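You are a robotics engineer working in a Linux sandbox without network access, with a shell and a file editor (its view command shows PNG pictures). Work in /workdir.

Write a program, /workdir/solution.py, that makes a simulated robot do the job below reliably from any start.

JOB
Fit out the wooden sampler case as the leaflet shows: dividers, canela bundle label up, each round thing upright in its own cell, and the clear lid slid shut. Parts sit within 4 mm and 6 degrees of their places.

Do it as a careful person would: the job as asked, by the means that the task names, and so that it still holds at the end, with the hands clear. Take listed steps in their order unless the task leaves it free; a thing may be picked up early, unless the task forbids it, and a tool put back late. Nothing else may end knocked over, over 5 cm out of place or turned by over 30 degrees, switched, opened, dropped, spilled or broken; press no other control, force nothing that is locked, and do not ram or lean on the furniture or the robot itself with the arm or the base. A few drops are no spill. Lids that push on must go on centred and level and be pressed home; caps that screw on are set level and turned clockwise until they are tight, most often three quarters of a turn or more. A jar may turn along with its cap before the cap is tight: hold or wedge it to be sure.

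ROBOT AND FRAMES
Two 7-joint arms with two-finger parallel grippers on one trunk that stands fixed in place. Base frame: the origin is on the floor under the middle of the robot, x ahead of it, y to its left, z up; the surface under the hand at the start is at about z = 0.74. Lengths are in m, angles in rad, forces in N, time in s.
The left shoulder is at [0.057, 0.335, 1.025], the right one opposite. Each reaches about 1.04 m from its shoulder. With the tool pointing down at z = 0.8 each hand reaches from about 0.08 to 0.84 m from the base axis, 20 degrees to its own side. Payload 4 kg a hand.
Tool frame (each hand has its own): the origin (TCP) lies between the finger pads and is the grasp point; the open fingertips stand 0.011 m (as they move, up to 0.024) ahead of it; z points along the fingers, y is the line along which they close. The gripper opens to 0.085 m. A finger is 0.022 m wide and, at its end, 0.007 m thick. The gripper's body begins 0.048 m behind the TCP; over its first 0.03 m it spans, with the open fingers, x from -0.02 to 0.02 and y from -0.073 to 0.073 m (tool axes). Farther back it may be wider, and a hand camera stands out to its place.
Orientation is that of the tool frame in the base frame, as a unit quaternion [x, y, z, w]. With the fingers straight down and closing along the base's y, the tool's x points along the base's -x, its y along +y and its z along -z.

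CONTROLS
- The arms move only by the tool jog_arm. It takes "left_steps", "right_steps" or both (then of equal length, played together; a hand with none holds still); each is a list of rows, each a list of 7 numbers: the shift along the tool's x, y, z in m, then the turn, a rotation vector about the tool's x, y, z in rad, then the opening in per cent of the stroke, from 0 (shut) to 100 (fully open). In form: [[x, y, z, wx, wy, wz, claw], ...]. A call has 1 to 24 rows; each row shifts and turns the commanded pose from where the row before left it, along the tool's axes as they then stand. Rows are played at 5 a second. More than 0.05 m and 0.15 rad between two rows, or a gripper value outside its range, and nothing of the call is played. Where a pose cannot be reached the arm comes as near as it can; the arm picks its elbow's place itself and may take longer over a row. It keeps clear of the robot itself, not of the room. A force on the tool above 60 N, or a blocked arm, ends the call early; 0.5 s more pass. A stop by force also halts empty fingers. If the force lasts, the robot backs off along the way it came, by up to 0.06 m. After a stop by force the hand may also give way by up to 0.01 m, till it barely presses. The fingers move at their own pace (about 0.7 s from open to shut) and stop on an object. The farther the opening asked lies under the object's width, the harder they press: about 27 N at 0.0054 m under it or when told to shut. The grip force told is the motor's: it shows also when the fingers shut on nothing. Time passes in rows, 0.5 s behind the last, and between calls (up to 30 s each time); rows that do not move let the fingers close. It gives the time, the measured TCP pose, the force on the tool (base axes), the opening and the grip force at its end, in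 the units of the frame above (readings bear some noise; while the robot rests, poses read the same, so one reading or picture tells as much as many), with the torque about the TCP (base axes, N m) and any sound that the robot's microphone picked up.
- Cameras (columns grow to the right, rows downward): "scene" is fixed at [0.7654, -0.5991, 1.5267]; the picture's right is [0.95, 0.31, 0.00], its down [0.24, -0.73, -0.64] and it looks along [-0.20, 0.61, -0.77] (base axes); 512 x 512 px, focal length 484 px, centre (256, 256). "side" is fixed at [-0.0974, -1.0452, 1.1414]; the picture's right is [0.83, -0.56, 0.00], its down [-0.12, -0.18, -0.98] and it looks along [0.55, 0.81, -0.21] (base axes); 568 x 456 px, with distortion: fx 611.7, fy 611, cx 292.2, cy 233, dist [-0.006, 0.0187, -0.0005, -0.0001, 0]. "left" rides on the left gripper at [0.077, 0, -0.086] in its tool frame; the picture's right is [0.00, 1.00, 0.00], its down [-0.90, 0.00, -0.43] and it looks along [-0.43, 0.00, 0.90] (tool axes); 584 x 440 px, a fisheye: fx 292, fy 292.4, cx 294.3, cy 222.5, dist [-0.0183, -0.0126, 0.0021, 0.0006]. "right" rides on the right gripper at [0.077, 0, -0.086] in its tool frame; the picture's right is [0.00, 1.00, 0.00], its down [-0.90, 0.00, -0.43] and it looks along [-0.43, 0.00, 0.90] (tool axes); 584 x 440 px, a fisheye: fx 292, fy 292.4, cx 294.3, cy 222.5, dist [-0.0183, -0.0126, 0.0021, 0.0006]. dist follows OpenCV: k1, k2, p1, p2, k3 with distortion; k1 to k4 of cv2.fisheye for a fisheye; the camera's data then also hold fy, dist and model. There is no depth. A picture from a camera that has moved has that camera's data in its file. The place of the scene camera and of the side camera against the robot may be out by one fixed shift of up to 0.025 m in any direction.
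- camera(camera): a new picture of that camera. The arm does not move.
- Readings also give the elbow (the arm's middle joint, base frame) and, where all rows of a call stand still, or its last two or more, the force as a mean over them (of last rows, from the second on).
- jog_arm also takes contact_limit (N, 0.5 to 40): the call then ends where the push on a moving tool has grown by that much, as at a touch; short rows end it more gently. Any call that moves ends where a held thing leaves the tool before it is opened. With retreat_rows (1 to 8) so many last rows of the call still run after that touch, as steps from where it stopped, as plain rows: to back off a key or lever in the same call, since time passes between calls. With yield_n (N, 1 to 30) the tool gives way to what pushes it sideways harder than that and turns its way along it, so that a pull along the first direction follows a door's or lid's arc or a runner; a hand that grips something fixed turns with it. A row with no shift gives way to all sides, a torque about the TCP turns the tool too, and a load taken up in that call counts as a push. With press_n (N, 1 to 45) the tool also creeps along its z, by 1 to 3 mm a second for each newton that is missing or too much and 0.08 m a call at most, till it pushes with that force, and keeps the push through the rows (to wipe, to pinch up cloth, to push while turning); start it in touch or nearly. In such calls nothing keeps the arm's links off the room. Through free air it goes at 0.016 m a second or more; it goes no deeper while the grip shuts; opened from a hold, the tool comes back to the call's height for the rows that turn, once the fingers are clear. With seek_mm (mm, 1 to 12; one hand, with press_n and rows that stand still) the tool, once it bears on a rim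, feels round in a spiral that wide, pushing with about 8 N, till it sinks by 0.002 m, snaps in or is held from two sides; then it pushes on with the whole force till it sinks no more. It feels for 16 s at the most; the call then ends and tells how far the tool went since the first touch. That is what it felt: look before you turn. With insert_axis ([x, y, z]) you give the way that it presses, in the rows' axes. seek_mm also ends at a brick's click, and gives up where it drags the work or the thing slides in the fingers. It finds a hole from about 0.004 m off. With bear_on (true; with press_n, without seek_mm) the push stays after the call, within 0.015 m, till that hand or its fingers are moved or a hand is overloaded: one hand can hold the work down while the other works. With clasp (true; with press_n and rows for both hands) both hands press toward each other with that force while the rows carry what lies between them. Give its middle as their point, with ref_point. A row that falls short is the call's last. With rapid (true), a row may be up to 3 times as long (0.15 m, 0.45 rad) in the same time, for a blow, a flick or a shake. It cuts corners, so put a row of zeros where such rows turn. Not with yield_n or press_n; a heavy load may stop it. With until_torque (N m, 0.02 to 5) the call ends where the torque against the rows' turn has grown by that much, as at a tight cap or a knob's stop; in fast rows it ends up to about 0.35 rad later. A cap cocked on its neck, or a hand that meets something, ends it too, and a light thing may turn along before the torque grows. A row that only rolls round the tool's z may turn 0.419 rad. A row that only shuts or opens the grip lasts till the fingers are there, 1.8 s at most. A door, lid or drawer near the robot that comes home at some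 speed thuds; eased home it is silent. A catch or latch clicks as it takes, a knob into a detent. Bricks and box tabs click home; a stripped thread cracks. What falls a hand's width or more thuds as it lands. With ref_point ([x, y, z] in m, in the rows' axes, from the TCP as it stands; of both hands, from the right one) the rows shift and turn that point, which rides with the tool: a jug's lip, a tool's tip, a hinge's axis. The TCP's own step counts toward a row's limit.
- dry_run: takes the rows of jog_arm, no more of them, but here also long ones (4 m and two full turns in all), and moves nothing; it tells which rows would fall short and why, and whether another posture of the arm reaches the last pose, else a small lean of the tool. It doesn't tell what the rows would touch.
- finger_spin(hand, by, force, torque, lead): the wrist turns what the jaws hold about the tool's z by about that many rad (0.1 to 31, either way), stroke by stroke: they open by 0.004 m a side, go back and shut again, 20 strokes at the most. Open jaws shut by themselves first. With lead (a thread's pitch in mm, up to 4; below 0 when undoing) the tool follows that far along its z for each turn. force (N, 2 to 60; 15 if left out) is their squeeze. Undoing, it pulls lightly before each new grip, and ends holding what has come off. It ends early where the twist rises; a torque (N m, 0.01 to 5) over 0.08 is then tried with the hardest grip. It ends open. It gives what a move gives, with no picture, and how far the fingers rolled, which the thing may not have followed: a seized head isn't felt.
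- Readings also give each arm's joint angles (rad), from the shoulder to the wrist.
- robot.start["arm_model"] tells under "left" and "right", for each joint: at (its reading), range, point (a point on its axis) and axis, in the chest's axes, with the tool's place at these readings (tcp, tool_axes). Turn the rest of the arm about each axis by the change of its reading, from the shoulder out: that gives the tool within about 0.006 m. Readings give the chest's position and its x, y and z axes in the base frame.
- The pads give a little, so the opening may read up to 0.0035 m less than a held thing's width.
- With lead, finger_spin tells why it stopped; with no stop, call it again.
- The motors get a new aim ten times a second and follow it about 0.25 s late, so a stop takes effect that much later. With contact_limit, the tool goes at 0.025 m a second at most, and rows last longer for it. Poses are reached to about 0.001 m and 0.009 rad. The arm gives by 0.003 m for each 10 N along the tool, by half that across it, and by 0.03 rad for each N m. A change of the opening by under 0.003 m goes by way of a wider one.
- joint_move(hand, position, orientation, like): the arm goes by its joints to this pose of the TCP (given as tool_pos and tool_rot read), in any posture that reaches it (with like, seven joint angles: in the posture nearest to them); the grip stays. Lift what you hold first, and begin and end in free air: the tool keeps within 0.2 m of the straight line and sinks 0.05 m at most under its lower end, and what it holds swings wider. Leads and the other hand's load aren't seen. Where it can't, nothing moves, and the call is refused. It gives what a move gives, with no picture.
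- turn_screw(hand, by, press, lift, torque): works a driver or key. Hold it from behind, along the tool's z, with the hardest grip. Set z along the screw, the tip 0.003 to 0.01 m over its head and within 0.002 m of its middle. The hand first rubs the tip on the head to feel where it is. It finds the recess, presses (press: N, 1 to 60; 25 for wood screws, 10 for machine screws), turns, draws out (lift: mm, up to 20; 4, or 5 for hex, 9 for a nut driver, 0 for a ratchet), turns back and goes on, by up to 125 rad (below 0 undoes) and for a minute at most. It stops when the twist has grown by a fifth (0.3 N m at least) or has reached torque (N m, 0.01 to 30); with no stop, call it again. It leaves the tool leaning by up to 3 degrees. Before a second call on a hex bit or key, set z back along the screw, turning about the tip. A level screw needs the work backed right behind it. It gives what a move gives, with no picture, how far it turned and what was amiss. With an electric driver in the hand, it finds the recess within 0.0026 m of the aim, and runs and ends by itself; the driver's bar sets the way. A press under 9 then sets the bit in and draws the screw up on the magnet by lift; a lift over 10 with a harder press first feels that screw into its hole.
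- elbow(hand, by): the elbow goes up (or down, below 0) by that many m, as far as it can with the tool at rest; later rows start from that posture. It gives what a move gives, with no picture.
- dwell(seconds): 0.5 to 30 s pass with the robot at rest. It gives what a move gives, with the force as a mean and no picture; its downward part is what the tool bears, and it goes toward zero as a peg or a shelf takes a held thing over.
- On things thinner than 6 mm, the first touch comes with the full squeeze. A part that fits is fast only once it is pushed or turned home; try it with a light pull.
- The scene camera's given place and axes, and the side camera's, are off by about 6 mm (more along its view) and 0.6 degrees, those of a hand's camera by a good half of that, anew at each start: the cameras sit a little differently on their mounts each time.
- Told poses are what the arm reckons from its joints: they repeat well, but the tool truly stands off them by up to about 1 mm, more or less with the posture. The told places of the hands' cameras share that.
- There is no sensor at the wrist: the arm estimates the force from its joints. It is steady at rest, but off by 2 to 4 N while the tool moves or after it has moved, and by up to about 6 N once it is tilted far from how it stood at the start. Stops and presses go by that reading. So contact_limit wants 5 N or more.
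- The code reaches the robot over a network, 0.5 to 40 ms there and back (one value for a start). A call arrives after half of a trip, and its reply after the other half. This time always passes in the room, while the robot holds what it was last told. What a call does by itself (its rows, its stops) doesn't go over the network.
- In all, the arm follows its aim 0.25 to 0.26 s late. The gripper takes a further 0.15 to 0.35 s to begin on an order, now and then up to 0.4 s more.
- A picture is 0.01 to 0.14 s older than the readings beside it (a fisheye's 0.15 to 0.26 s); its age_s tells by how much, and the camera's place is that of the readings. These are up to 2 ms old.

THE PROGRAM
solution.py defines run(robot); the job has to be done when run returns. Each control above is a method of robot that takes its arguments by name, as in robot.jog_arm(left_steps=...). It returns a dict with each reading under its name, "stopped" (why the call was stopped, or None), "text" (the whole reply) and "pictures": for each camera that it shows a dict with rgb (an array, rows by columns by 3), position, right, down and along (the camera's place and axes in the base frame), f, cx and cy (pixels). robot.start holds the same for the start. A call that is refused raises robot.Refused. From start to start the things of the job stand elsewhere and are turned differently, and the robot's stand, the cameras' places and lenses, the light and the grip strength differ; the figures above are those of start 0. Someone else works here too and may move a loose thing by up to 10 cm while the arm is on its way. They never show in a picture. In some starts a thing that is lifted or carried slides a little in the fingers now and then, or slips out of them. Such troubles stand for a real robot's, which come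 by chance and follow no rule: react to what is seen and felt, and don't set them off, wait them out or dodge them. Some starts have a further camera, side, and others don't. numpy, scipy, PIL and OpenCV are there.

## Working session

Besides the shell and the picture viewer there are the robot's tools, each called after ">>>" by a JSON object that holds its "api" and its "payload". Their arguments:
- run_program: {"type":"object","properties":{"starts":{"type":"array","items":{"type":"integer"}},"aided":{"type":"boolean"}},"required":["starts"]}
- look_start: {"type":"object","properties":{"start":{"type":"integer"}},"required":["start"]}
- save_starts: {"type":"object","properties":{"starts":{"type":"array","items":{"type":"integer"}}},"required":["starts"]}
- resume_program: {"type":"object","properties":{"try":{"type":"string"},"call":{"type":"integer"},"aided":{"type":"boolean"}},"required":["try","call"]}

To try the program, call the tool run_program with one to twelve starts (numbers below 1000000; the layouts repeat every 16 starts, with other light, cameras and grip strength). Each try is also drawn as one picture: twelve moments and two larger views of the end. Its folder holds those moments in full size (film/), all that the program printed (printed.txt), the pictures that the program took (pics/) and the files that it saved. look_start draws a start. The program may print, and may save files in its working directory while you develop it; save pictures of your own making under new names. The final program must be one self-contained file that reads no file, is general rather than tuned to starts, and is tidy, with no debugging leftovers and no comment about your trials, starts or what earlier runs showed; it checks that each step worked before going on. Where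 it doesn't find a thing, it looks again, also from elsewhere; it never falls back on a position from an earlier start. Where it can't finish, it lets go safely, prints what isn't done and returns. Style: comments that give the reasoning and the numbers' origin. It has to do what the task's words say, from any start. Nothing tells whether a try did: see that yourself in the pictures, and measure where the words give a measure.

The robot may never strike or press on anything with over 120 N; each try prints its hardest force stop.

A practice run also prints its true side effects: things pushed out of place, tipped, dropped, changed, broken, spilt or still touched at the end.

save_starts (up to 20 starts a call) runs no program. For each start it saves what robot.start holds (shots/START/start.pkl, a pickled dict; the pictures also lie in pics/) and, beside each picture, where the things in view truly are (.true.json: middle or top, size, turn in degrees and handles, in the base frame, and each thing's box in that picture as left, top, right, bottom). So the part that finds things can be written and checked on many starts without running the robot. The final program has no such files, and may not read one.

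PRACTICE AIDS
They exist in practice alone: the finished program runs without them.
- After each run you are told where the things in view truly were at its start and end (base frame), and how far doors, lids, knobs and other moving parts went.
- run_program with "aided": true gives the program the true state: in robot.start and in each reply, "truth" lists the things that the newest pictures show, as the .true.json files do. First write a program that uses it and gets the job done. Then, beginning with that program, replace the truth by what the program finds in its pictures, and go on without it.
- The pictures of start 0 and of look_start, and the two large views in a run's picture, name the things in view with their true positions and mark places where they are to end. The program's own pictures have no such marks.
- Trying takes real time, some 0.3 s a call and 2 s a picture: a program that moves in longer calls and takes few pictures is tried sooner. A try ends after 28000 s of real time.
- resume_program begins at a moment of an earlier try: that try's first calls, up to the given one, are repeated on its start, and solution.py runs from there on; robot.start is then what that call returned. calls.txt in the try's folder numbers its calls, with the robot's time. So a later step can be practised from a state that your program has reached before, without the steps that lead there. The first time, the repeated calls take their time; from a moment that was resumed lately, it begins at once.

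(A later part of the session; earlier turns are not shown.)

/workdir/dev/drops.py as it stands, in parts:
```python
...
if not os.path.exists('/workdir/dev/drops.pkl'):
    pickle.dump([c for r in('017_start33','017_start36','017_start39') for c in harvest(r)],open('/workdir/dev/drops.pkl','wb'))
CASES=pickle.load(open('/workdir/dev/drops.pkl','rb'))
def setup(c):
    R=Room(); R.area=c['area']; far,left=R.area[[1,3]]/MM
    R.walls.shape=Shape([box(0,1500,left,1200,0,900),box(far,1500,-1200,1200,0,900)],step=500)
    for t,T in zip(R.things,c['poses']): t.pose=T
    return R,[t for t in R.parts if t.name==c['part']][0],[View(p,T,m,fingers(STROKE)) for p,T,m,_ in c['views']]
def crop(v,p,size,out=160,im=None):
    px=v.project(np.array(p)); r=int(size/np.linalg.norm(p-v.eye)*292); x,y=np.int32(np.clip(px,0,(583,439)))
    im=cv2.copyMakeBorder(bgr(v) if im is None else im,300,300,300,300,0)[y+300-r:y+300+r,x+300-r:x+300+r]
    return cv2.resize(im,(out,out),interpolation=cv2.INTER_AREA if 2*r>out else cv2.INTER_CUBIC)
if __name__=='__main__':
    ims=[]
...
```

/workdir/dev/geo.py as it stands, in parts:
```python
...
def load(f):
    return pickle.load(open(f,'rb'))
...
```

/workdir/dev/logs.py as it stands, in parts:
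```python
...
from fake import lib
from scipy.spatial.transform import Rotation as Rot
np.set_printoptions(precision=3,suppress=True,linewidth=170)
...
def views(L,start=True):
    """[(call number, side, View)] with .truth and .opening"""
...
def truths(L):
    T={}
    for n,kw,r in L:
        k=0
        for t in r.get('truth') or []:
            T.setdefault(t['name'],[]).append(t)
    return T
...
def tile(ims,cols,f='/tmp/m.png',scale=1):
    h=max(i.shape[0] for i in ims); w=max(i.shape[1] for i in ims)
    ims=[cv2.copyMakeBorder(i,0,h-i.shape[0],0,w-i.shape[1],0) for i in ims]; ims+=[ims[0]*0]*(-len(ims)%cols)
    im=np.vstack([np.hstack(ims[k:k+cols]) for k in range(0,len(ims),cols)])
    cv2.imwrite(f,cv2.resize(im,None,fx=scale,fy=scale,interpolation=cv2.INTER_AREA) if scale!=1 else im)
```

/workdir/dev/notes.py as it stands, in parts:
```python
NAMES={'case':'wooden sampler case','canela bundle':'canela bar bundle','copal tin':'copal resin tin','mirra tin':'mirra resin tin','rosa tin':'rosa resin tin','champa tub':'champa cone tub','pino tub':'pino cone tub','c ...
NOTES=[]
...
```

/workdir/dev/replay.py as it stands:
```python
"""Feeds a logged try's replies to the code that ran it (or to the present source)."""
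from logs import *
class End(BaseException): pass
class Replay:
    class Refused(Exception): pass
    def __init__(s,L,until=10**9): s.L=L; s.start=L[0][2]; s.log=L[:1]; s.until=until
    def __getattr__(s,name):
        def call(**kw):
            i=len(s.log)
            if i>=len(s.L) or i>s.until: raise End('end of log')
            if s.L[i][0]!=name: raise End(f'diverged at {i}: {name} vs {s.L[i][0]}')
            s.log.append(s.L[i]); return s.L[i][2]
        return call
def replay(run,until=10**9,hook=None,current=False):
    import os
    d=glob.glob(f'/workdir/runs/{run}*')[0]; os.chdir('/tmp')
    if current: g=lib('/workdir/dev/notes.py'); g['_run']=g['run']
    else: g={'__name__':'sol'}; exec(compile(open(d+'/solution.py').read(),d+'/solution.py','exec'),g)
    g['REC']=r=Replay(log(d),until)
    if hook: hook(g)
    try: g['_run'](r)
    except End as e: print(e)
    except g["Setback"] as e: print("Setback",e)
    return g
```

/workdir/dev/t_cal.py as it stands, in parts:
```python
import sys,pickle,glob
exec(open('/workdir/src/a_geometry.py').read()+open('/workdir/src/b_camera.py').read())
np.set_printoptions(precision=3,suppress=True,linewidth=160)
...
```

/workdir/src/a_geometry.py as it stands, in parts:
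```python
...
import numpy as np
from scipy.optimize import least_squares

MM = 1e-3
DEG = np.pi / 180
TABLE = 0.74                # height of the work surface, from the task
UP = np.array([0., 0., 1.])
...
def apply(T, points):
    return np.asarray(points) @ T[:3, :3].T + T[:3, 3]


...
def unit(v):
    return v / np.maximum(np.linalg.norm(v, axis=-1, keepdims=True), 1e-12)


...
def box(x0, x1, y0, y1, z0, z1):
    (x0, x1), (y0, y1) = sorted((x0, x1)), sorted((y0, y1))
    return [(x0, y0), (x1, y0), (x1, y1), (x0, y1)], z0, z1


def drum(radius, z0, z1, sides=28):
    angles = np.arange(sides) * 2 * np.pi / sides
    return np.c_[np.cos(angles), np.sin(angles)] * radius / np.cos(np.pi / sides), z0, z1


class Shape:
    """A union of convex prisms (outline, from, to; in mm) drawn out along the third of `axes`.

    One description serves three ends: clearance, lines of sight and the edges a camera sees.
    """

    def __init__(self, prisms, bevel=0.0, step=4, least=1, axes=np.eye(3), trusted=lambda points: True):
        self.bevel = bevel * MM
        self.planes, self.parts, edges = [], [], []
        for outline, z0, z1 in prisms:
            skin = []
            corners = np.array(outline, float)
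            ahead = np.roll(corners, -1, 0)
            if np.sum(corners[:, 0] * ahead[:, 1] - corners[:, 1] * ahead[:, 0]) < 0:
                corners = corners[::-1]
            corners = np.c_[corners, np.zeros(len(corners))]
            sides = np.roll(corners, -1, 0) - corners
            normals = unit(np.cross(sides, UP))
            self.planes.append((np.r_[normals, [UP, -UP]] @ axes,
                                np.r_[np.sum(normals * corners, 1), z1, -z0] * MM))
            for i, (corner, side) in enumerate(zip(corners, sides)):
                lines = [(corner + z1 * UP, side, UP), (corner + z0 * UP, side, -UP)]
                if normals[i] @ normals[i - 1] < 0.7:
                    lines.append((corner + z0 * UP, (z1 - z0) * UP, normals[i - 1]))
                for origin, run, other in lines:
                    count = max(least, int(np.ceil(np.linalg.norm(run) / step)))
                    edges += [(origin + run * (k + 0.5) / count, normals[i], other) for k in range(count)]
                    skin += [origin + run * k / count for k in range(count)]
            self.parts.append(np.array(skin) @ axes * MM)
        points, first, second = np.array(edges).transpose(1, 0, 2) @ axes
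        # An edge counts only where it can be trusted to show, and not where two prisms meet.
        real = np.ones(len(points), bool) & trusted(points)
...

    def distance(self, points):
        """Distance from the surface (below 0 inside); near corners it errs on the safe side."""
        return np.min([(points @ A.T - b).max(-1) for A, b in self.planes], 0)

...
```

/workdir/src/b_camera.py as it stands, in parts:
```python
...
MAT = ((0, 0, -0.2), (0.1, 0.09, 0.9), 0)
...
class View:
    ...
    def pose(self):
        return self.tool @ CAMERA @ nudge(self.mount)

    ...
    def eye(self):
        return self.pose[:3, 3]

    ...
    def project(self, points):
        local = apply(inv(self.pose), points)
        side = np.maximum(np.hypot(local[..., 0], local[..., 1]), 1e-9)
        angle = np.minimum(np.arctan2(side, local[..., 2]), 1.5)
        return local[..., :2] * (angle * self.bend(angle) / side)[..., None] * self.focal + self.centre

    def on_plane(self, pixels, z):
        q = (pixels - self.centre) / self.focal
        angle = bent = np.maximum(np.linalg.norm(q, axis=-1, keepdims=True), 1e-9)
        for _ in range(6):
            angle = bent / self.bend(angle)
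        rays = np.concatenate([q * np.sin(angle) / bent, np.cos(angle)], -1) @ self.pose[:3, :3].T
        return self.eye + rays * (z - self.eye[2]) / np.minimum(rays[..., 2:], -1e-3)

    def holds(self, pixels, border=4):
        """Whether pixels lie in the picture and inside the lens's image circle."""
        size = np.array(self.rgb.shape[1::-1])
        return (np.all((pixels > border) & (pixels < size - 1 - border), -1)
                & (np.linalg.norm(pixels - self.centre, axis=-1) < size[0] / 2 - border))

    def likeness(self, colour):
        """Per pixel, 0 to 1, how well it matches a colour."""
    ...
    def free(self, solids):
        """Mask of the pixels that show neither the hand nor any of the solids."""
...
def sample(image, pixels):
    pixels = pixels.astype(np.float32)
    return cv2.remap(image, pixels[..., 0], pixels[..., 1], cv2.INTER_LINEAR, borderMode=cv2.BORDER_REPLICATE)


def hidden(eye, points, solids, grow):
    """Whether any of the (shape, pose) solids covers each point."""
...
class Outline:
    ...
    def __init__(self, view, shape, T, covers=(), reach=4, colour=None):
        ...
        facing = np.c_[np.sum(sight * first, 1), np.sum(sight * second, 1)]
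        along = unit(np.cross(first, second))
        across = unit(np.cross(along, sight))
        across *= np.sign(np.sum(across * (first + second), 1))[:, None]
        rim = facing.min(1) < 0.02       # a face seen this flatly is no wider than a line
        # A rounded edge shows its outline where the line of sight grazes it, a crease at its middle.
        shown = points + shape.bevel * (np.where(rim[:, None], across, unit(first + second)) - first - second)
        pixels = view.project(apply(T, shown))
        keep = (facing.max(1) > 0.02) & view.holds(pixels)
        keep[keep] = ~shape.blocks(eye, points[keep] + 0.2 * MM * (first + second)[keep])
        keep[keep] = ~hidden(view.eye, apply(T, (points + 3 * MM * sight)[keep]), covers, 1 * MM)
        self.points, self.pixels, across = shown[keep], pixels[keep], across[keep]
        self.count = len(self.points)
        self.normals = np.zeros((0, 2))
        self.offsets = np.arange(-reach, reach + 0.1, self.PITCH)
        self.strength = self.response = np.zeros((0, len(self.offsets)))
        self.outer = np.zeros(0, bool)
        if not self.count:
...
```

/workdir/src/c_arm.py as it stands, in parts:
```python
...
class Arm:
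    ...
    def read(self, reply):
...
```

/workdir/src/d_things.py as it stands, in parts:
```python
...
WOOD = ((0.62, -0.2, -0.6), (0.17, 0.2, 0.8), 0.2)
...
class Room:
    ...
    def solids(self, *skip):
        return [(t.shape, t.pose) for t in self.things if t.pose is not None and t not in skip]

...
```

View /tmp/m.png

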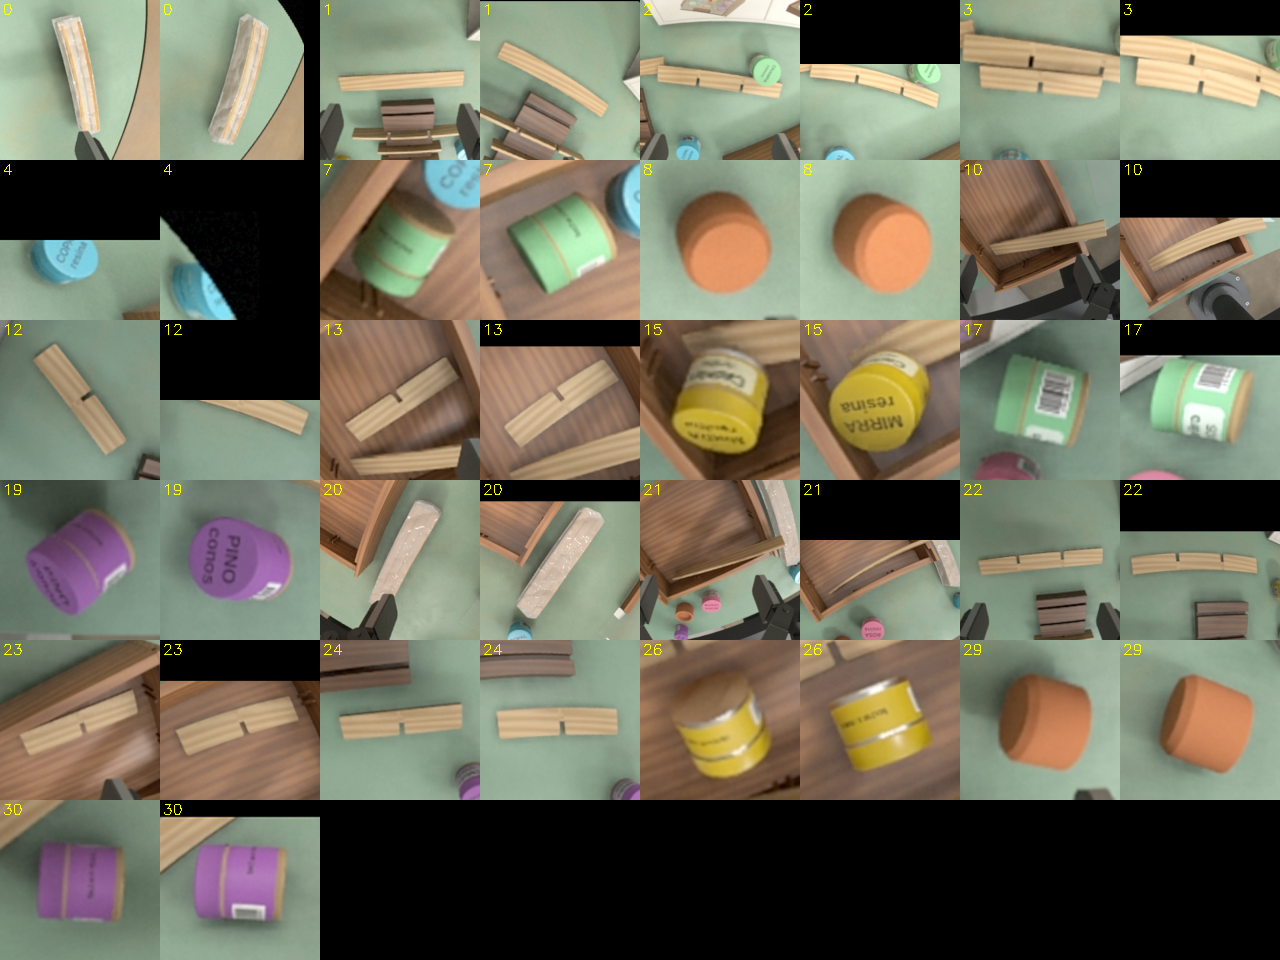

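```bash
cd /workdir && python3 - <<'E'
p='src/a_geometry.py'; s=open(p).read()
s=s.replace('''from scipy.optimize import least_squares
''','''from scipy.optimize import least_squares
from scipy.spatial.transform import Rotation
''')
old='''                if normals[i] @ normals[i - 1] < 0.7:
'''
new='''                if limbs or normals[i] @ normals[i - 1] < 0.7:
'''
assert old in s; s=s.replace(old,new)
s=s.replace("axes=np.eye(3), trusted=lambda points: True):","axes=np.eye(3), limbs=False, trusted=lambda points: True):")
s=s.replace('''    One description serves three ends: clearance, lines of sight and the edges a camera sees.
''','''    One description serves three ends: clearance, lines of sight and the edges a camera sees.
    With `limbs`, the lines along a round side count as edges where they form the outline.
''')
old='''    def distance(self, points):'''
new='''    def facets(self, count=200):
        """Points spread over a convex shape, each with its outward normal as long as its share of the area."""
        hull = ConvexHull(self.skin)
        corners = self.skin[hull.simplices]
        areas = np.linalg.norm(np.cross(corners[:, 1] - corners[:, 0], corners[:, 2] - corners[:, 0]), axis=1)
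        k = np.searchsorted(np.cumsum(areas), (np.arange(count) + 0.5) / count * areas.sum())
        shares = np.random.default_rng(0).dirichlet((1, 1, 1), count)
        return np.einsum('ij,ijk->ik', shares, corners[k]), hull.equations[k, :3] * hull.area / count

    def distance(self, points):'''
s=s.replace(old,new).replace("from scipy.spatial.transform","from scipy.spatial import ConvexHull\nfrom scipy.spatial.transform")
open(p,'w').write(s)
p='src/b_camera.py'; s=open(p).read()
old='''        keep = (facing.max(1) > 0.02) & view.holds(pixels)
'''
new='''        keep = (facing.max(1) > 0.02) & view.holds(pixels) & (rim | (np.sum(first * second, 1) < 0.7))
'''
assert old in s; s=s.replace(old,new); open(p,'w').write(s)
E
cat > dev/t_trace.py <<'E'
from drops import *
import time
def trace(views, shape, colour, lookalikes, area, keep=6):
    rng=np.random.default_rng(0)
    points,normals=shape.facets(); points=points-shape.middle
    maps=[(np.minimum(v.likeness(colour),0.5)*2-0.35)*v.free(lookalikes) for v in views]
    def score(R,p,maps):
        P=points@R.transpose(0,2,1)+p[:,None]; N=normals@R.transpose(0,2,1)
        total=weight=0
        for v,m in zip(views,maps):
            sight=v.eye-P; d=np.linalg.norm(sight,axis=2)
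            w=np.maximum(np.einsum('ijk,ijk->ij',sight,N),0)/d
            total=total+(w*sample(m,v.project(P))).sum(1)
        return total/len(views)/(np.linalg.norm(normals,axis=1).sum()/4)-50*np.maximum(0,TABLE-1*MM-P[...,2].min(1))
    seeds=[]
    for v,m in zip(views,maps):
        ys,xs=np.nonzero(cv2.blur(m,(3,3))>0.2)
        if len(xs):
            k=rng.integers(len(xs),size=8000//len(views))
            seeds.append(v.on_plane(np.c_[xs[k],ys[k]],TABLE+rng.uniform(0,.06,(len(k),1))))
    p=np.concatenate(seeds); p=p[np.all((p[:,:2]>area[[0,2]])&(p[:,:2]<area[[1,3]]),1)]
    half=np.ptp(shape.skin,axis=0)/2; lever=np.sqrt(half@half-half**2)
    eul=rng.uniform(-1,1,(len(p),3))*(np.pi,min(np.pi/2,.025/half[0]),np.pi)
    R=Rotation.from_euler('ZYX',eul).as_matrix()
    s=None
    for sigma,count,kids in ((8,200,12),(6,150,12),(5,100,16),(4,80,16),(3,60,20),(2.5,40,30),(2,30,30),(1.5,24,30),(1,24,30),(.7,24,30),(.5,24,30)):
        blurred=[cv2.GaussianBlur(m,(0,0),0.5+0.5*sigma) for m in maps]
        best=np.argsort(-score(R,p,blurred))[:count]; R,p=R[best],p[best]; n=len(p)
        step=rng.normal(size=(n,kids,6))*sigma*MM*np.r_[1,1,1,1/lever]*rng.uniform(0,1,(n,kids,6)); step[:,0]=0
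        R2=(R[:,None]@Rotation.from_rotvec(step[...,3:].reshape(-1,3)).as_matrix().reshape(n,kids,3,3)).reshape(-1,3,3)
        p2=(p[:,None]+np.einsum('nij,nkj->nki',R,step[...,:3])).reshape(-1,3)
        s=score(R2,p2,blurred).reshape(n,kids); k=np.arange(n)*kids+s.argmax(1); R,p,s=R2[k],p2[k],s.max(1)
    out=[]
    for k in np.argsort(-s)[:keep]:
        T=np.eye(4); T[:3,:3]=R[k]; T[:3,3]=p[k]-R[k]@shape.middle; out.append((s[k],T))
    return out
def report(part,T,t):
    c=apply(T,part.shape.middle); tilt=np.arccos(abs(T[2,2]))/DEG
    return 'err %s tilt %3.0f/%3.0f'%(np.round((c-t['centre'])*1e3),tilt,min(t['tilt'],180-t['tilt']))
if __name__=='__main__':
  ims=[]
  for k in (map(int,sys.argv[1:]) if sys.argv[1:] else [0,1,2,7,8,10,11,12,13,15,17,19,20,21,23,26,29,30]):
    c=CASES[k]; R,part,V=setup(c); t=c['truth']; t0=time.time()
    like=[(d.shape,d.pose) for d in R.dividers if d is not part and d.pose is not None] if part in R.dividers else []
    h=np.array(t['centre']); res=trace(V,part.shape,part.colour,like,np.array([h[0]-.12,h[0]+.12,h[1]-.12,h[1]+.12]))
    s,T=res[0]; print(k,part.name[:10],'%.2f'%s,report(part,T,t),'%.1fs'%(time.time()-t0),flush=True)
    for v in V[1:3]:
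        im=bgr(v); 
        for p in v.project(apply(T,part.shape.skin)): cv2.circle(im,tuple(np.int32(p*16)),8,(255,0,0),-1,cv2.LINE_AA,4)
        im=crop(v,t['centre'],part.shape.radius*1.15+.008,im=im); cv2.putText(im,str(k),(2,14),0,.5,(0,255,255),1); ims.append(im)
  tile(ims,8)
E
cd dev && python3 t_trace.py
```

```text
0 canela bun 0.40 err [-1. -1.  1.] tilt   4/  0 1.8s
1 plain long 1.01 err [-1. -4.  1.] tilt  88/ 90 1.9s
2 slotted lo 0.97 err [0. 2. 3.] tilt  86/ 90 1.4s
7 champa tub 0.20 err [-3.  1. -2.] tilt  73/ 90 2.2s
8 clay burne 0.40 err [-1. -1.  4.] tilt  88/  0 1.6s
10 plain long 0.87 err [ 0.  1. -6.] tilt  87/ 89 1.8s
11 slotted lo 0.53 err [-153.  -37.    1.] tilt  64/  0 1.4s
12 left short 0.67 err [ 1. -1.  2.] tilt  86/ 90 1.5s
13 right shor 1.02 err [-0.  1. -0.] tilt  82/ 90 1.8s
15 mirra tin 0.36 err [-0.  2. -2.] tilt  50/ 26 1.9s
17 champa tub 0.13 err [5. 1. 3.] tilt  79/ 90 2.1s
19 pino tub 0.34 err [-1.  1. -5.] tilt  81/ 44 2.1s
20 canela bun 0.56 err [-4.  1.  1.] tilt  87/ 90 1.9s
21 plain long 0.37 err [ 11.   2. -42.] tilt  81/ 18 1.8s
23 left short 1.04 err [-1. -0.  2.] tilt  80/ 90 1.8s
26 mirra tin 0.28 err [-4.  2. -2.] tilt  85/ 90 1.7s
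29 clay burne 0.42 err [-1. -1.  0.] tilt  79/ 90 2.1s
30 pino tub 0.21 err [3. 1. 4.] tilt  87/ 90 1.9s
```

View /tmp/m.png

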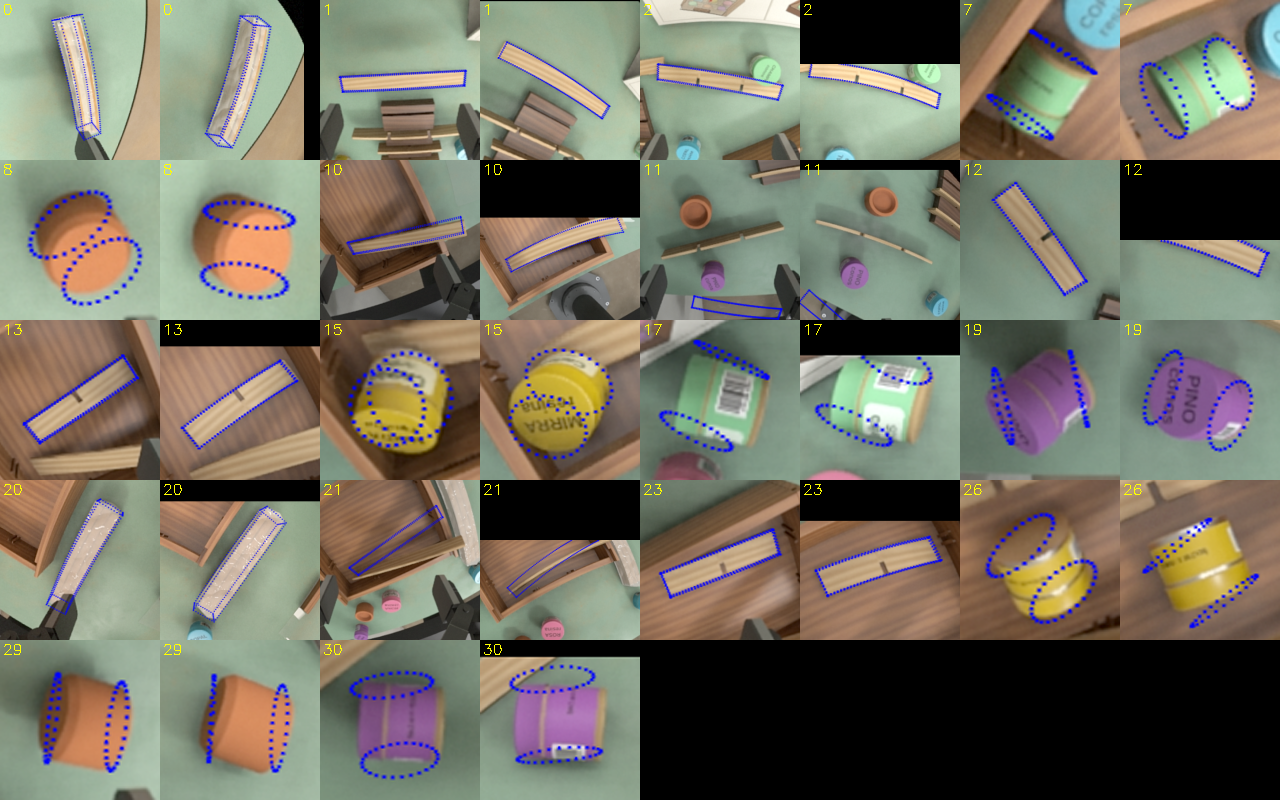

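```bash
cd /workdir && cat > dev/t_trace.py <<'E'
from drops import *
import time
def clues(view,colour,lookalikes):
    own=np.minimum(2*view.likeness((colour[0],(*colour[1][:2],0.7),colour[2])),1)
    ground=np.maximum(view.likeness(MAT),view.likeness(WOOD))
    region=own-(1-own)*(0.12+0.4*ground)
    smooth=cv2.GaussianBlur(np.log(view.rgb+12),(0,0),0.8)
    gx,gy=(cv2.Sobel(smooth,-1,*d)/8 for d in((1,0),(0,1)))
    xx,yy,xy=(np.sum(a*b,2) for a,b in((gx,gx),(gy,gy),(gx,gy)))
    size=np.sqrt(xx+yy+1e-9); size=size*(size+0.08)
    near=cv2.dilate(cv2.blur(own,(3,3)),np.ones((7,7)))*0.7+0.3
    return np.dstack([region,near*(yy-xx)/size,near*-2*xy/size,near*(xx+yy)/size])*view.free(lookalikes)[...,None]
def trace(views, shape, colour, lookalikes, area):
    rng=np.random.default_rng(0)
    points,normals=shape.facets(120); points=points-shape.middle
    edges,first,second=shape.edges; edges=edges-shape.middle
    crease=np.sum(first*second,1)<0.7; along=unit(np.cross(first,second))
    maps=[clues(v,colour,lookalikes) for v in views]
    def score(R,p,maps):
        Rt=R.transpose(0,2,1).astype(np.float32); p=p.astype(np.float32)
        P=points@Rt+p[:,None]; E=edges@Rt+p[:,None]; A=E+MM*along@Rt
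        fill=line=0
        for v,m in zip(views,maps):
            eye=np.einsum('ni,nij->nj',v.eye-p,R)[:,None]
            fill+=(np.maximum(np.sum(unit(eye-points)*normals,2),0)*sample(m[...,0].copy(),v.project(P))).sum(1)
            sight=unit(eye-edges); a,b=np.sum(sight*first,2)>0,np.sum(sight*second,2)>0
            w=(a!=b)+0.6*(a&b&crease)
            n,k=np.nonzero(w); px=v.project(E[n,k]); t=v.project(A[n,k])-px; t=unit(t)
            pad=-len(px)%1000; c=sample(m,np.r_[px,np.zeros((pad,2))].reshape(-1,1000,2)).reshape(-1,4)[:len(px)]
            hit=c[:,1]*(t[:,0]**2-t[:,1]**2)+c[:,2]*2*t[:,0]*t[:,1]
            line+=np.bincount(n,w[n,k]*hit,len(p))/w.sum(1)
        return (fill/(np.linalg.norm(normals,axis=1).sum()/4)*W+line)/len(views)-50*np.maximum(0,TABLE-1*MM-E[...,2].min(1))
    seeds=[]
    for v,m in zip(views,maps):
        ys,xs=np.nonzero(cv2.blur(m[...,0],(3,3))>0.3)
        if len(xs):
            k=rng.integers(len(xs),size=8000//len(views))
            seeds.append(v.on_plane(np.c_[xs[k],ys[k]],TABLE+rng.uniform(0,.06,(len(k),1))))
    p=np.concatenate(seeds); p=p[np.all((p[:,:2]>area[[0,2]])&(p[:,:2]<area[[1,3]]),1)]
    half=np.ptp(shape.skin,axis=0)/2; lever=np.sqrt(half@half-half**2)
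    eul=rng.uniform(-1,1,(len(p),3))*(np.pi,min(np.pi/2,.025/half[0]),np.pi)
    R=Rotation.from_euler('ZYX',eul).as_matrix()
    s=None
    for sigma,count,kids in ((8,200,12),(6,200,12),(5,150,16),(4,120,16),(3,100,20),(2.5,80,20),(2,60,25),(1.5,40,30),(1,24,30),(.7,12,40),(.5,6,60)):
        blurred=[cv2.GaussianBlur(m,(0,0),0.3+0.5*sigma)*np.float32([1,*[1+0.2*sigma]*3]) for m in maps]
        best=np.argsort(-score(R,p,blurred))[:count]; R,p=R[best],p[best]; n=len(p)
        step=rng.normal(size=(n,kids,6))*sigma*MM*np.r_[1,1,1,1.5/lever]*rng.uniform(0,1,(n,kids,6)); step[:,0]=0
        R2=(R[:,None]@Rotation.from_rotvec(step[...,3:].reshape(-1,3)).as_matrix().reshape(n,kids,3,3)).reshape(-1,3,3)
        p2=(p[:,None]+np.einsum('nij,nkj->nki',R,step[...,:3])).reshape(-1,3)
        s=score(R2,p2,blurred).reshape(n,kids); k=np.arange(n)*kids+s.argmax(1); R,p,s=R2[k],p2[k],s.max(1)
    k=s.argmax()
    T=np.eye(4); T[:3,:3]=R[k]; T[:3,3]=p[k]-R[k]@shape.middle
    return s[k],T
W=0.3
def body(part,R):
    if part.period: return Shape([box(*np.c_[part.shape.skin.min(0),part.shape.skin.max(0)].ravel()/MM)],step=9,least=2)
    return Shape([drum(part.hold.width/MM/2-.3,0,part.height/MM,24)],step=8,limbs=True)
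def report(part,T,t):
    c=apply(T,part.shape.middle); tilt=np.arccos(abs(T[2,2]))/DEG
    return 'err %s tilt %3.0f/%3.0f'%(np.round((c-t['centre'])*1e3),tilt,min(t['tilt'],180-t['tilt']))
if __name__=='__main__':
  ims=[]
  for k in (map(int,sys.argv[1:]) if sys.argv[1:] else [0,1,2,7,8,10,11,12,13,15,17,19,20,21,23,26,29,30,5,18]):
    c=CASES[k]; R,part,V=setup(c); t=c['truth']; t0=time.time()
    like=[(d.shape,d.pose) for d in R.dividers if d is not part and d.pose is not None] if part in R.dividers else []
    h=np.array(t['centre']); s,T=trace(V,body(part,R),part.colour,like,np.array([h[0]-.1,h[0]+.1,h[1]-.1,h[1]+.1]))
    print(k,part.name[:10],'%.2f'%s,report(part,T,t),'%.1fs'%(time.time()-t0),flush=True)
    for v in V[1:3]:
        im=bgr(v); 
        for p in v.project(apply(T,part.shape.skin)): cv2.circle(im,tuple(np.int32(p*16)),8,(255,0,0),-1,cv2.LINE_AA,4)
        im=crop(v,t['centre'],part.shape.radius*1.15+.008,im=im); cv2.putText(im,str(k),(2,14),0,.5,(0,255,255),1); ims.append(im)
  tile(ims,8)
E
cd dev && python3 t_trace.py
```

```text
0 canela bun 0.62 err [ 0. -0.  1.] tilt  80/  0 4.3s
1 plain long 1.17 err [-1. -0.  1.] tilt  87/ 90 4.2s
2 slotted lo 1.02 err [-1. -2.  3.] tilt  87/ 90 3.6s
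7 champa tub 0.53 err [-1. -0. -1.] tilt  88/ 90 4.8s
8 clay burne 0.87 err [-0.  0. -1.] tilt   1/  0 3.6s
10 plain long 1.10 err [-0.  0.  1.] tilt  86/ 89 4.2s
11 slotted lo 0.83 err [ 0. -0.  2.] tilt   1/  0 3.5s
12 left short 0.74 err [ 1. -0.  5.] tilt  78/ 90 3.0s
13 right shor 1.16 err [ 0. -1.  1.] tilt  82/ 90 3.1s
15 mirra tin 0.85 err [ 1. -0.  1.] tilt  22/ 26 3.7s
17 champa tub 0.46 err [ 0. -0. -0.] tilt  89/ 90 4.9s
19 pino tub 0.73 err [ 1.  0. -0.] tilt  45/ 44 5.0s
20 canela bun 0.80 err [-1.  1.  1.] tilt  89/ 90 3.5s
21 plain long 0.70 err [-1. -2.  1.] tilt  16/ 18 2.9s
23 left short 1.22 err [-1.  0.  0.] tilt  88/ 90 2.3s
26 mirra tin 0.62 err [0. 1. 1.] tilt  90/ 90 3.4s
29 clay burne 0.73 err [-1. -0. -1.] tilt  89/ 90 4.2s
30 pino tub 0.54 err [0. 1. 0.] tilt  85/ 90 5.0s
5 copal tin 0.96 err [-1.  0.  2.] tilt   1/  0 4.9s
18 clay burne 0.91 err [-0.  0. -0.] tilt   1/  0 4.4s
```

View /tmp/m.png

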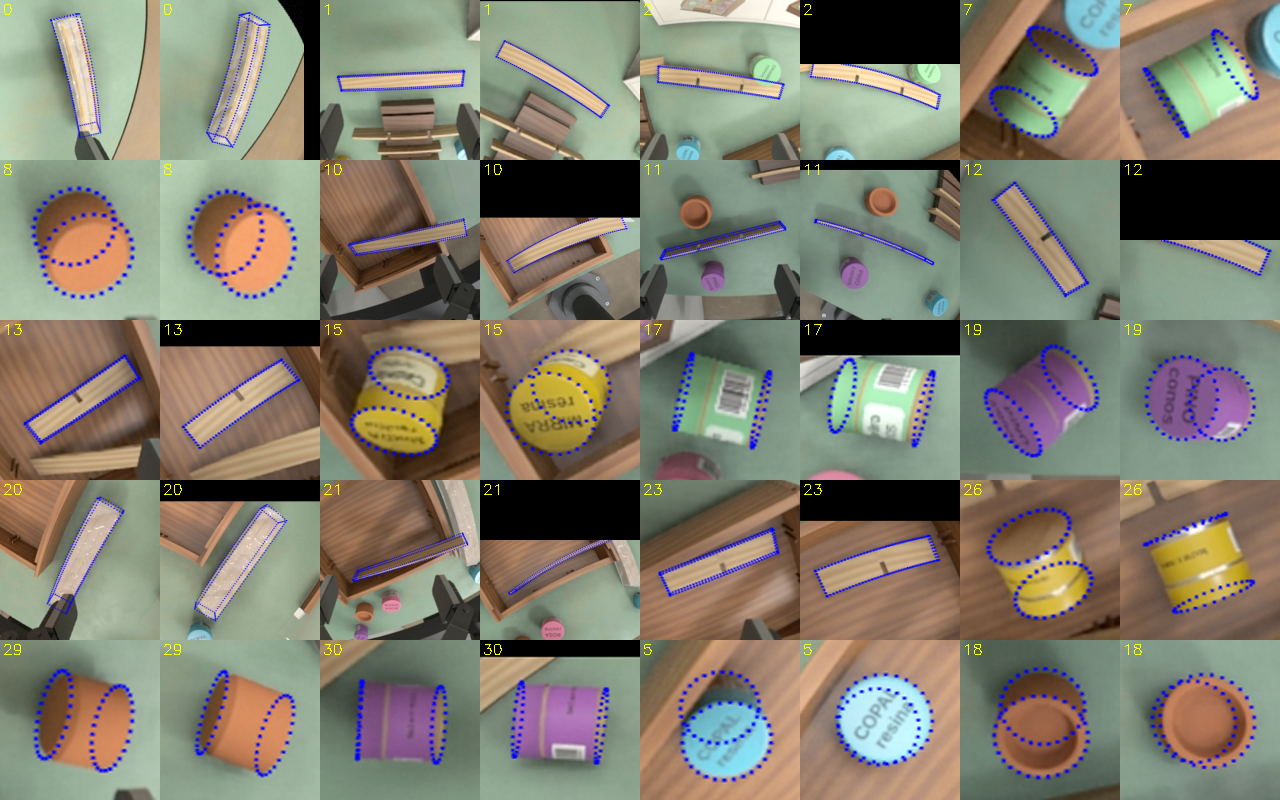

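```bash
cd /workdir/dev && cat > a.py <<'E'
from drops import *
def faces(V,T,hy,hz):
    out=[]
    for n,(u,h,w) in zip('top +y -y'.split(),((np.array([0,0,1.]),hz,hy),(np.array([0,1.,0]),hy,hz),(np.array([0,-1.,0]),hy,hz))):
        s=np.cross(u,(1,0,0)); X,Y=np.meshgrid(np.linspace(-.09,.09,360),np.linspace(-w-.002,w+.002,64))
        P=apply(T,X[...,None]*np.array([1,0,0])+Y[...,None]*s+u*h)
        v=max(V,key=lambda v:unit(v.eye-P[32,180])@(T[:3,:3]@u)*v.holds(v.project(P[::16,::40])).mean()); c=unit(v.eye-P[32,180])@(T[:3,:3]@u)
        im=sample(bgr(v),v.project(P)); cv2.putText(im,'%s %.2f'%(n,c),(2,12),0,.4,(0,0,255),1); out.append(im)
    return out
ims=[]
for k,hy,hz in((0,.0145,.017),(20,.017,.0145)):
    c=CASES[k]; R,part,V=setup(c); t=c['truth']; ims+=faces(V,pose(t['centre'],t['yaw']*DEG*UP),hy,hz)
for run in('017_start33','017_start36','017_start39','016_start54','016_start55','016_start60','016_start51'):
    L=log(run); V=views(L); 
    t=truths(L)['canela bar bundle'][0]
    V=[v for v in V if v.opening>.04 and any(x['name']==t['name'] and np.allclose(x['centre'],t['centre'],atol=.001) for x in v.truth or [])]
    V=sorted(V,key=lambda v:np.linalg.norm(v.eye-t['centre']))[:3]
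    ims+=faces(V,pose(t['centre'],t['yaw']*DEG*UP),.0145,.017)
tile(ims,3)
E
python3 a.py
```

```text
(no output)
```

View /tmp/m.png

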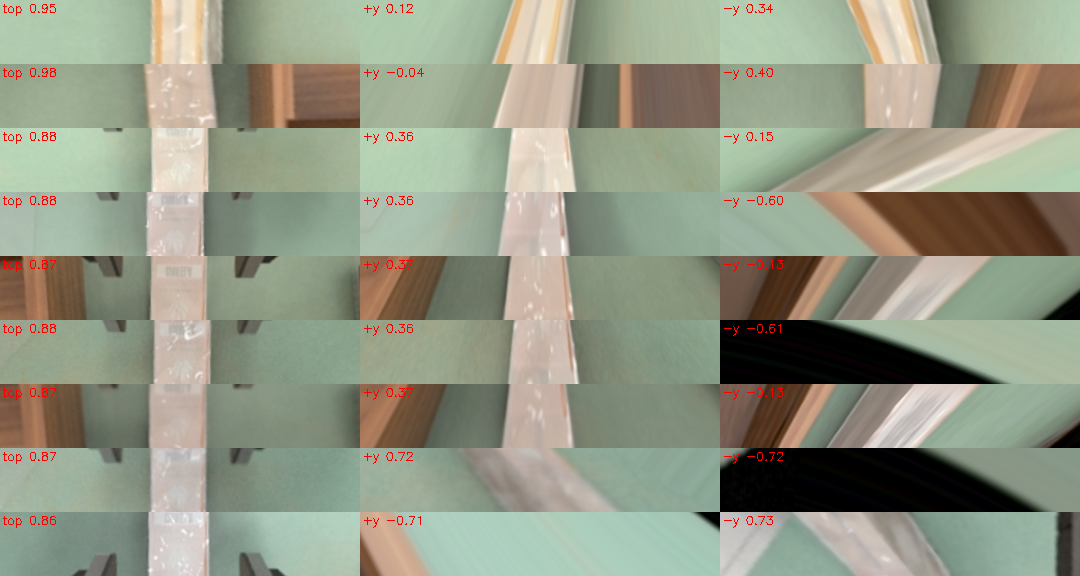

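```bash
cd /workdir/dev && sed -i "s/t\['yaw'\]\*DEG\*UP/(t['yaw']+90)*DEG*UP/g" a.py && python3 a.py
```

```text
(no output)
```

View /tmp/m.png

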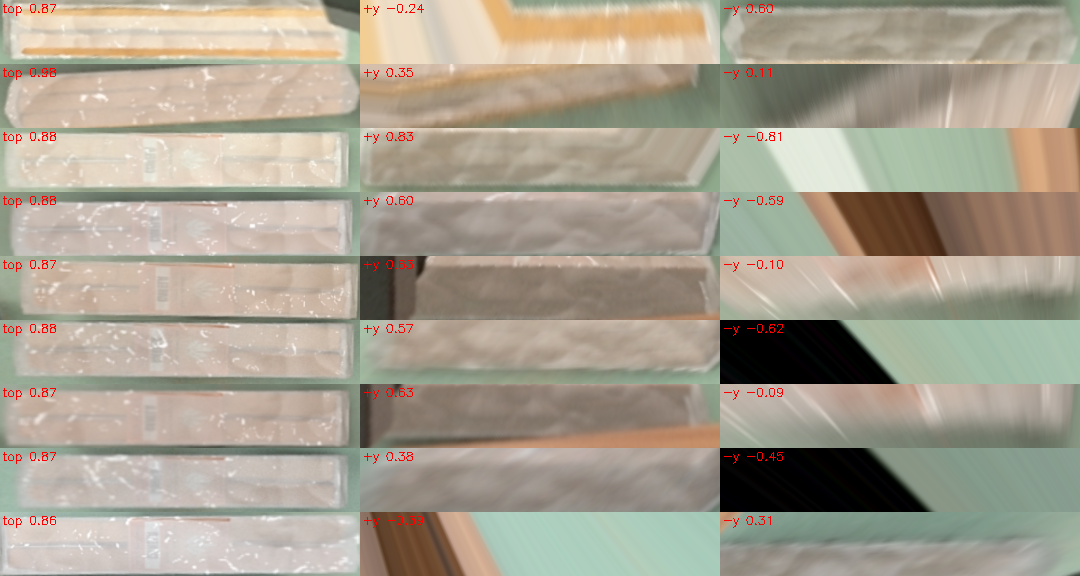

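```bash
cd /workdir/dev && cat > a.py <<'E'
from t_trace import *
import os
if not os.path.exists('/tmp/tr.pkl'):
    out={}
    for k,c in enumerate(CASES):
        if k in(3,4): continue
        R,part,V=setup(c); h=np.array(c['truth']['centre'])
        like=[(d.shape,d.pose) for d in R.dividers if d is not part and d.pose is not None] if part in R.dividers else []
        out[k]=trace(V,body(part,R),part.colour,like,np.array([h[0]-.1,h[0]+.1,h[1]-.1,h[1]+.1]))[1]
    pickle.dump(out,open('/tmp/tr.pkl','wb'))
TR=pickle.load(open('/tmp/tr.pkl','rb'))
def ring(r,z,n=16): a=np.arange(n)*2*np.pi/n; return np.c_[r*np.cos(a),r*np.sin(a),np.full(n,z)]
def seen(V,R,part,T,pts,nrm,image):
    P=apply(T,np.array(pts)*MM); N=np.array(nrm)@T[:3,:3].T; tot=wt=0
    for v in V:
        px=v.project(P); w=np.clip(np.sum(unit(v.eye-P)*N,-1)-0.2,0,1)**2*v.holds(px)*~hidden(v.eye,P+unit(v.eye-P)*3*MM,[v.hand,*R.solids(part,R.walls,R.lid)],0)
        tot+=(w*sample(image(v),px[None])[0]).mean(); wt+=w.mean()
    return round(float(tot/max(wt,1e-6)),2),round(float(wt),2)
for k,T in TR.items():
    c=CASES[k]; R,part,V=setup(c); m=part.shape.middle
    flips=[T@pose(m)@pose(turn=(a,0,0))@pose(-m) for a in (np.arange(4)*np.pi/2 if part is R.bundle else (0,np.pi))]
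    flips.sort(key=lambda T:-T[2,2])
    hue=lambda v:np.clip(np.linalg.norm(v.tint[...,:2]-np.float32(part.colour[0][:2]),axis=2),0,.6)
    odd=lambda v:1-np.minimum(2*v.likeness((part.colour[0],(*part.colour[1][:2],1.0),part.colour[2])),1)
    edge=lambda v:clues(v,part.colour,[])[...,3]
    if 'plain' in part.name: continue
    if part is R.bundle: res=[[seen(V,R,part,F,[(x,y,0) for x in range(-70,71,10) for y in(-11,-10,10,11)],-UP,f) for F in flips] for f in(odd,hue)]
    elif 'burner' in part.name: res=[[seen(V,R,part,F,ring(r,30),UP,edge) for F in flips] for r in(12,13,14,14.5,15,16)]
    elif part in R.pots: res=[[seen(V,R,part,F,np.r_[ring(14,0),ring(8,0)],-UP,f) for F in flips] for f in(odd,)]
    else:
        xs,zs=((-31.6,31.6),(15,18,21)) if 'slotted' in part.name else ((0,),(3,6,9))
        pts=[(x+dx,y,z) for x in xs for dx in(-2,0,2) for z in zs for y in(-2,2)]
        res=[[seen(V,R,part,F,pts,[(0,p[1]/2,0) for p in pts],f) for F in flips] for f in(odd,edge)]
    print(k,part.name[:8],c['truth']['tilt'],[round(F[2,2],1) for F in flips],*res)
E
python3 a.py 2>&1 | sed 's/np.float64//g'
```

```text
0 canela b 180 [(1.0), (0.2), (-0.2), (-1.0)] [(0.0, 0.0), (0.01, 0.06), (0.0, 0.0), (0.41, 1.84)] [(0.0, 0.0), (0.07, 0.06), (0.0, 0.0), (0.13, 1.84)]
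2 slotted  90 [(0.1), (-0.1)] [(0.0, 1.12), (0.15, 1.12)] [(0.36, 1.12), (0.7, 1.12)]
5 copal ti 0 [(1.0), (-1.0)] [(0.0, 0.0), (0.0, 2.15)]
6 mirra ti 0 [(1.0), (-1.0)] [(0.0, 0.0), (0.0, 2.3)]
7 champa t 90 [(0.0), (-0.0)] [(0.0, 0.0), (1.0, 0.02)]
8 clay bur 180 [(1.0), (-1.0)] [(0.09, 2.04), (0.0, 0.0)] [(0.1, 2.04), (0.0, 0.0)] [(0.15, 2.04), (0.0, 0.0)] [(0.19, 2.04), (0.0, 0.0)] [(0.26, 2.04), (0.0, 0.0)] [(0.44, 2.04), (0.0, 0.0)]
9 pino tub 0 [(1.0), (-1.0)] [(0.0, 0.0), (0.0, 2.17)]
11 slotted  0 [(1.0), (-1.0)] [(0.12, 0.03), (0.23, 0.02)] [(0.71, 0.03), (0.55, 0.02)]
12 left sho 90 [(0.2), (-0.2)] [(0.0, 0.74), (0.27, 0.61)] [(0.3, 0.74), (0.79, 0.61)]
13 right sh 90 [(0.1), (-0.1)] [(0.1, 1.11), (0.0, 1.12)] [(0.71, 1.11), (0.3, 1.12)]
14 copal ti 0 [(1.0), (-1.0)] [(0.0, 0.0), (0.0, 2.17)]
15 mirra ti 26 [(0.9), (-0.9)] [(0.0, 0.0), (0.1, 0.84)]
16 rosa tin 0 [(1.0), (-1.0)] [(0.0, 0.0), (0.0, 2.17)]
17 champa t 90 [(0.0), (-0.0)] [(0.0, 0.0), (1.0, 0.06)]
18 clay bur 0 [(1.0), (-1.0)] [(0.39, 2.24), (0.0, 0.0)] [(0.36, 2.23), (0.0, 0.0)] [(0.42, 2.23), (0.0, 0.0)] [(0.5, 2.23), (0.0, 0.0)] [(0.6, 2.23), (0.0, 0.0)] [(0.66, 2.23), (0.0, 0.0)]
19 pino tub 44 [(0.7), (-0.7)] [(0.0, 0.0), (0.02, 0.56)]
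20 canela b 90 [(1.0), (0.0), (-0.0), (-1.0)] [(0.0, 0.0), (0.95, 0.02), (0.0, 0.0), (0.0, 2.03)] [(0.0, 0.0), (0.22, 0.02), (0.0, 0.0), (0.02, 2.03)]
22 slotted  90 [(0.0), (-0.0)] [(0.0, 1.13), (0.22, 1.13)] [(0.35, 1.13), (0.76, 1.13)]
23 left sho 90 [(0.0), (-0.0)] [(0.03, 1.1), (0.0, 1.12)] [(0.72, 1.1), (0.28, 1.12)]
24 right sh 90 [(0.0), (-0.0)] [(0.31, 1.08), (0.0, 1.1)] [(0.71, 1.08), (0.28, 1.1)]
25 copal ti 0 [(1.0), (-1.0)] [(0.0, 0.0), (0.0, 2.17)]
26 mirra ti 90 [(0.0), (-0.0)] [(0.95, 0.1), (0.0, 0.0)]
27 rosa tin 0 [(1.0), (-1.0)] [(0.0, 0.0), (0.0, 2.15)]
28 champa t 0 [(1.0), (-1.0)] [(0.0, 0.0), (0.0, 2.09)]
29 clay bur 90 [(0.0), (-0.0)] [(0.0, 0.0), (0.26, 0.02)] [(0.0, 0.0), (0.32, 0.02)] [(0.0, 0.0), (0.41, 0.02)] [(0.0, 0.0), (0.46, 0.02)] [(0.0, 0.0), (0.52, 0.02)] [(0.0, 0.0), (0.59, 0.02)]
30 pino tub 90 [(0.1), (-0.1)] [(1.0, 0.05), (0.0, 0.0)]
```

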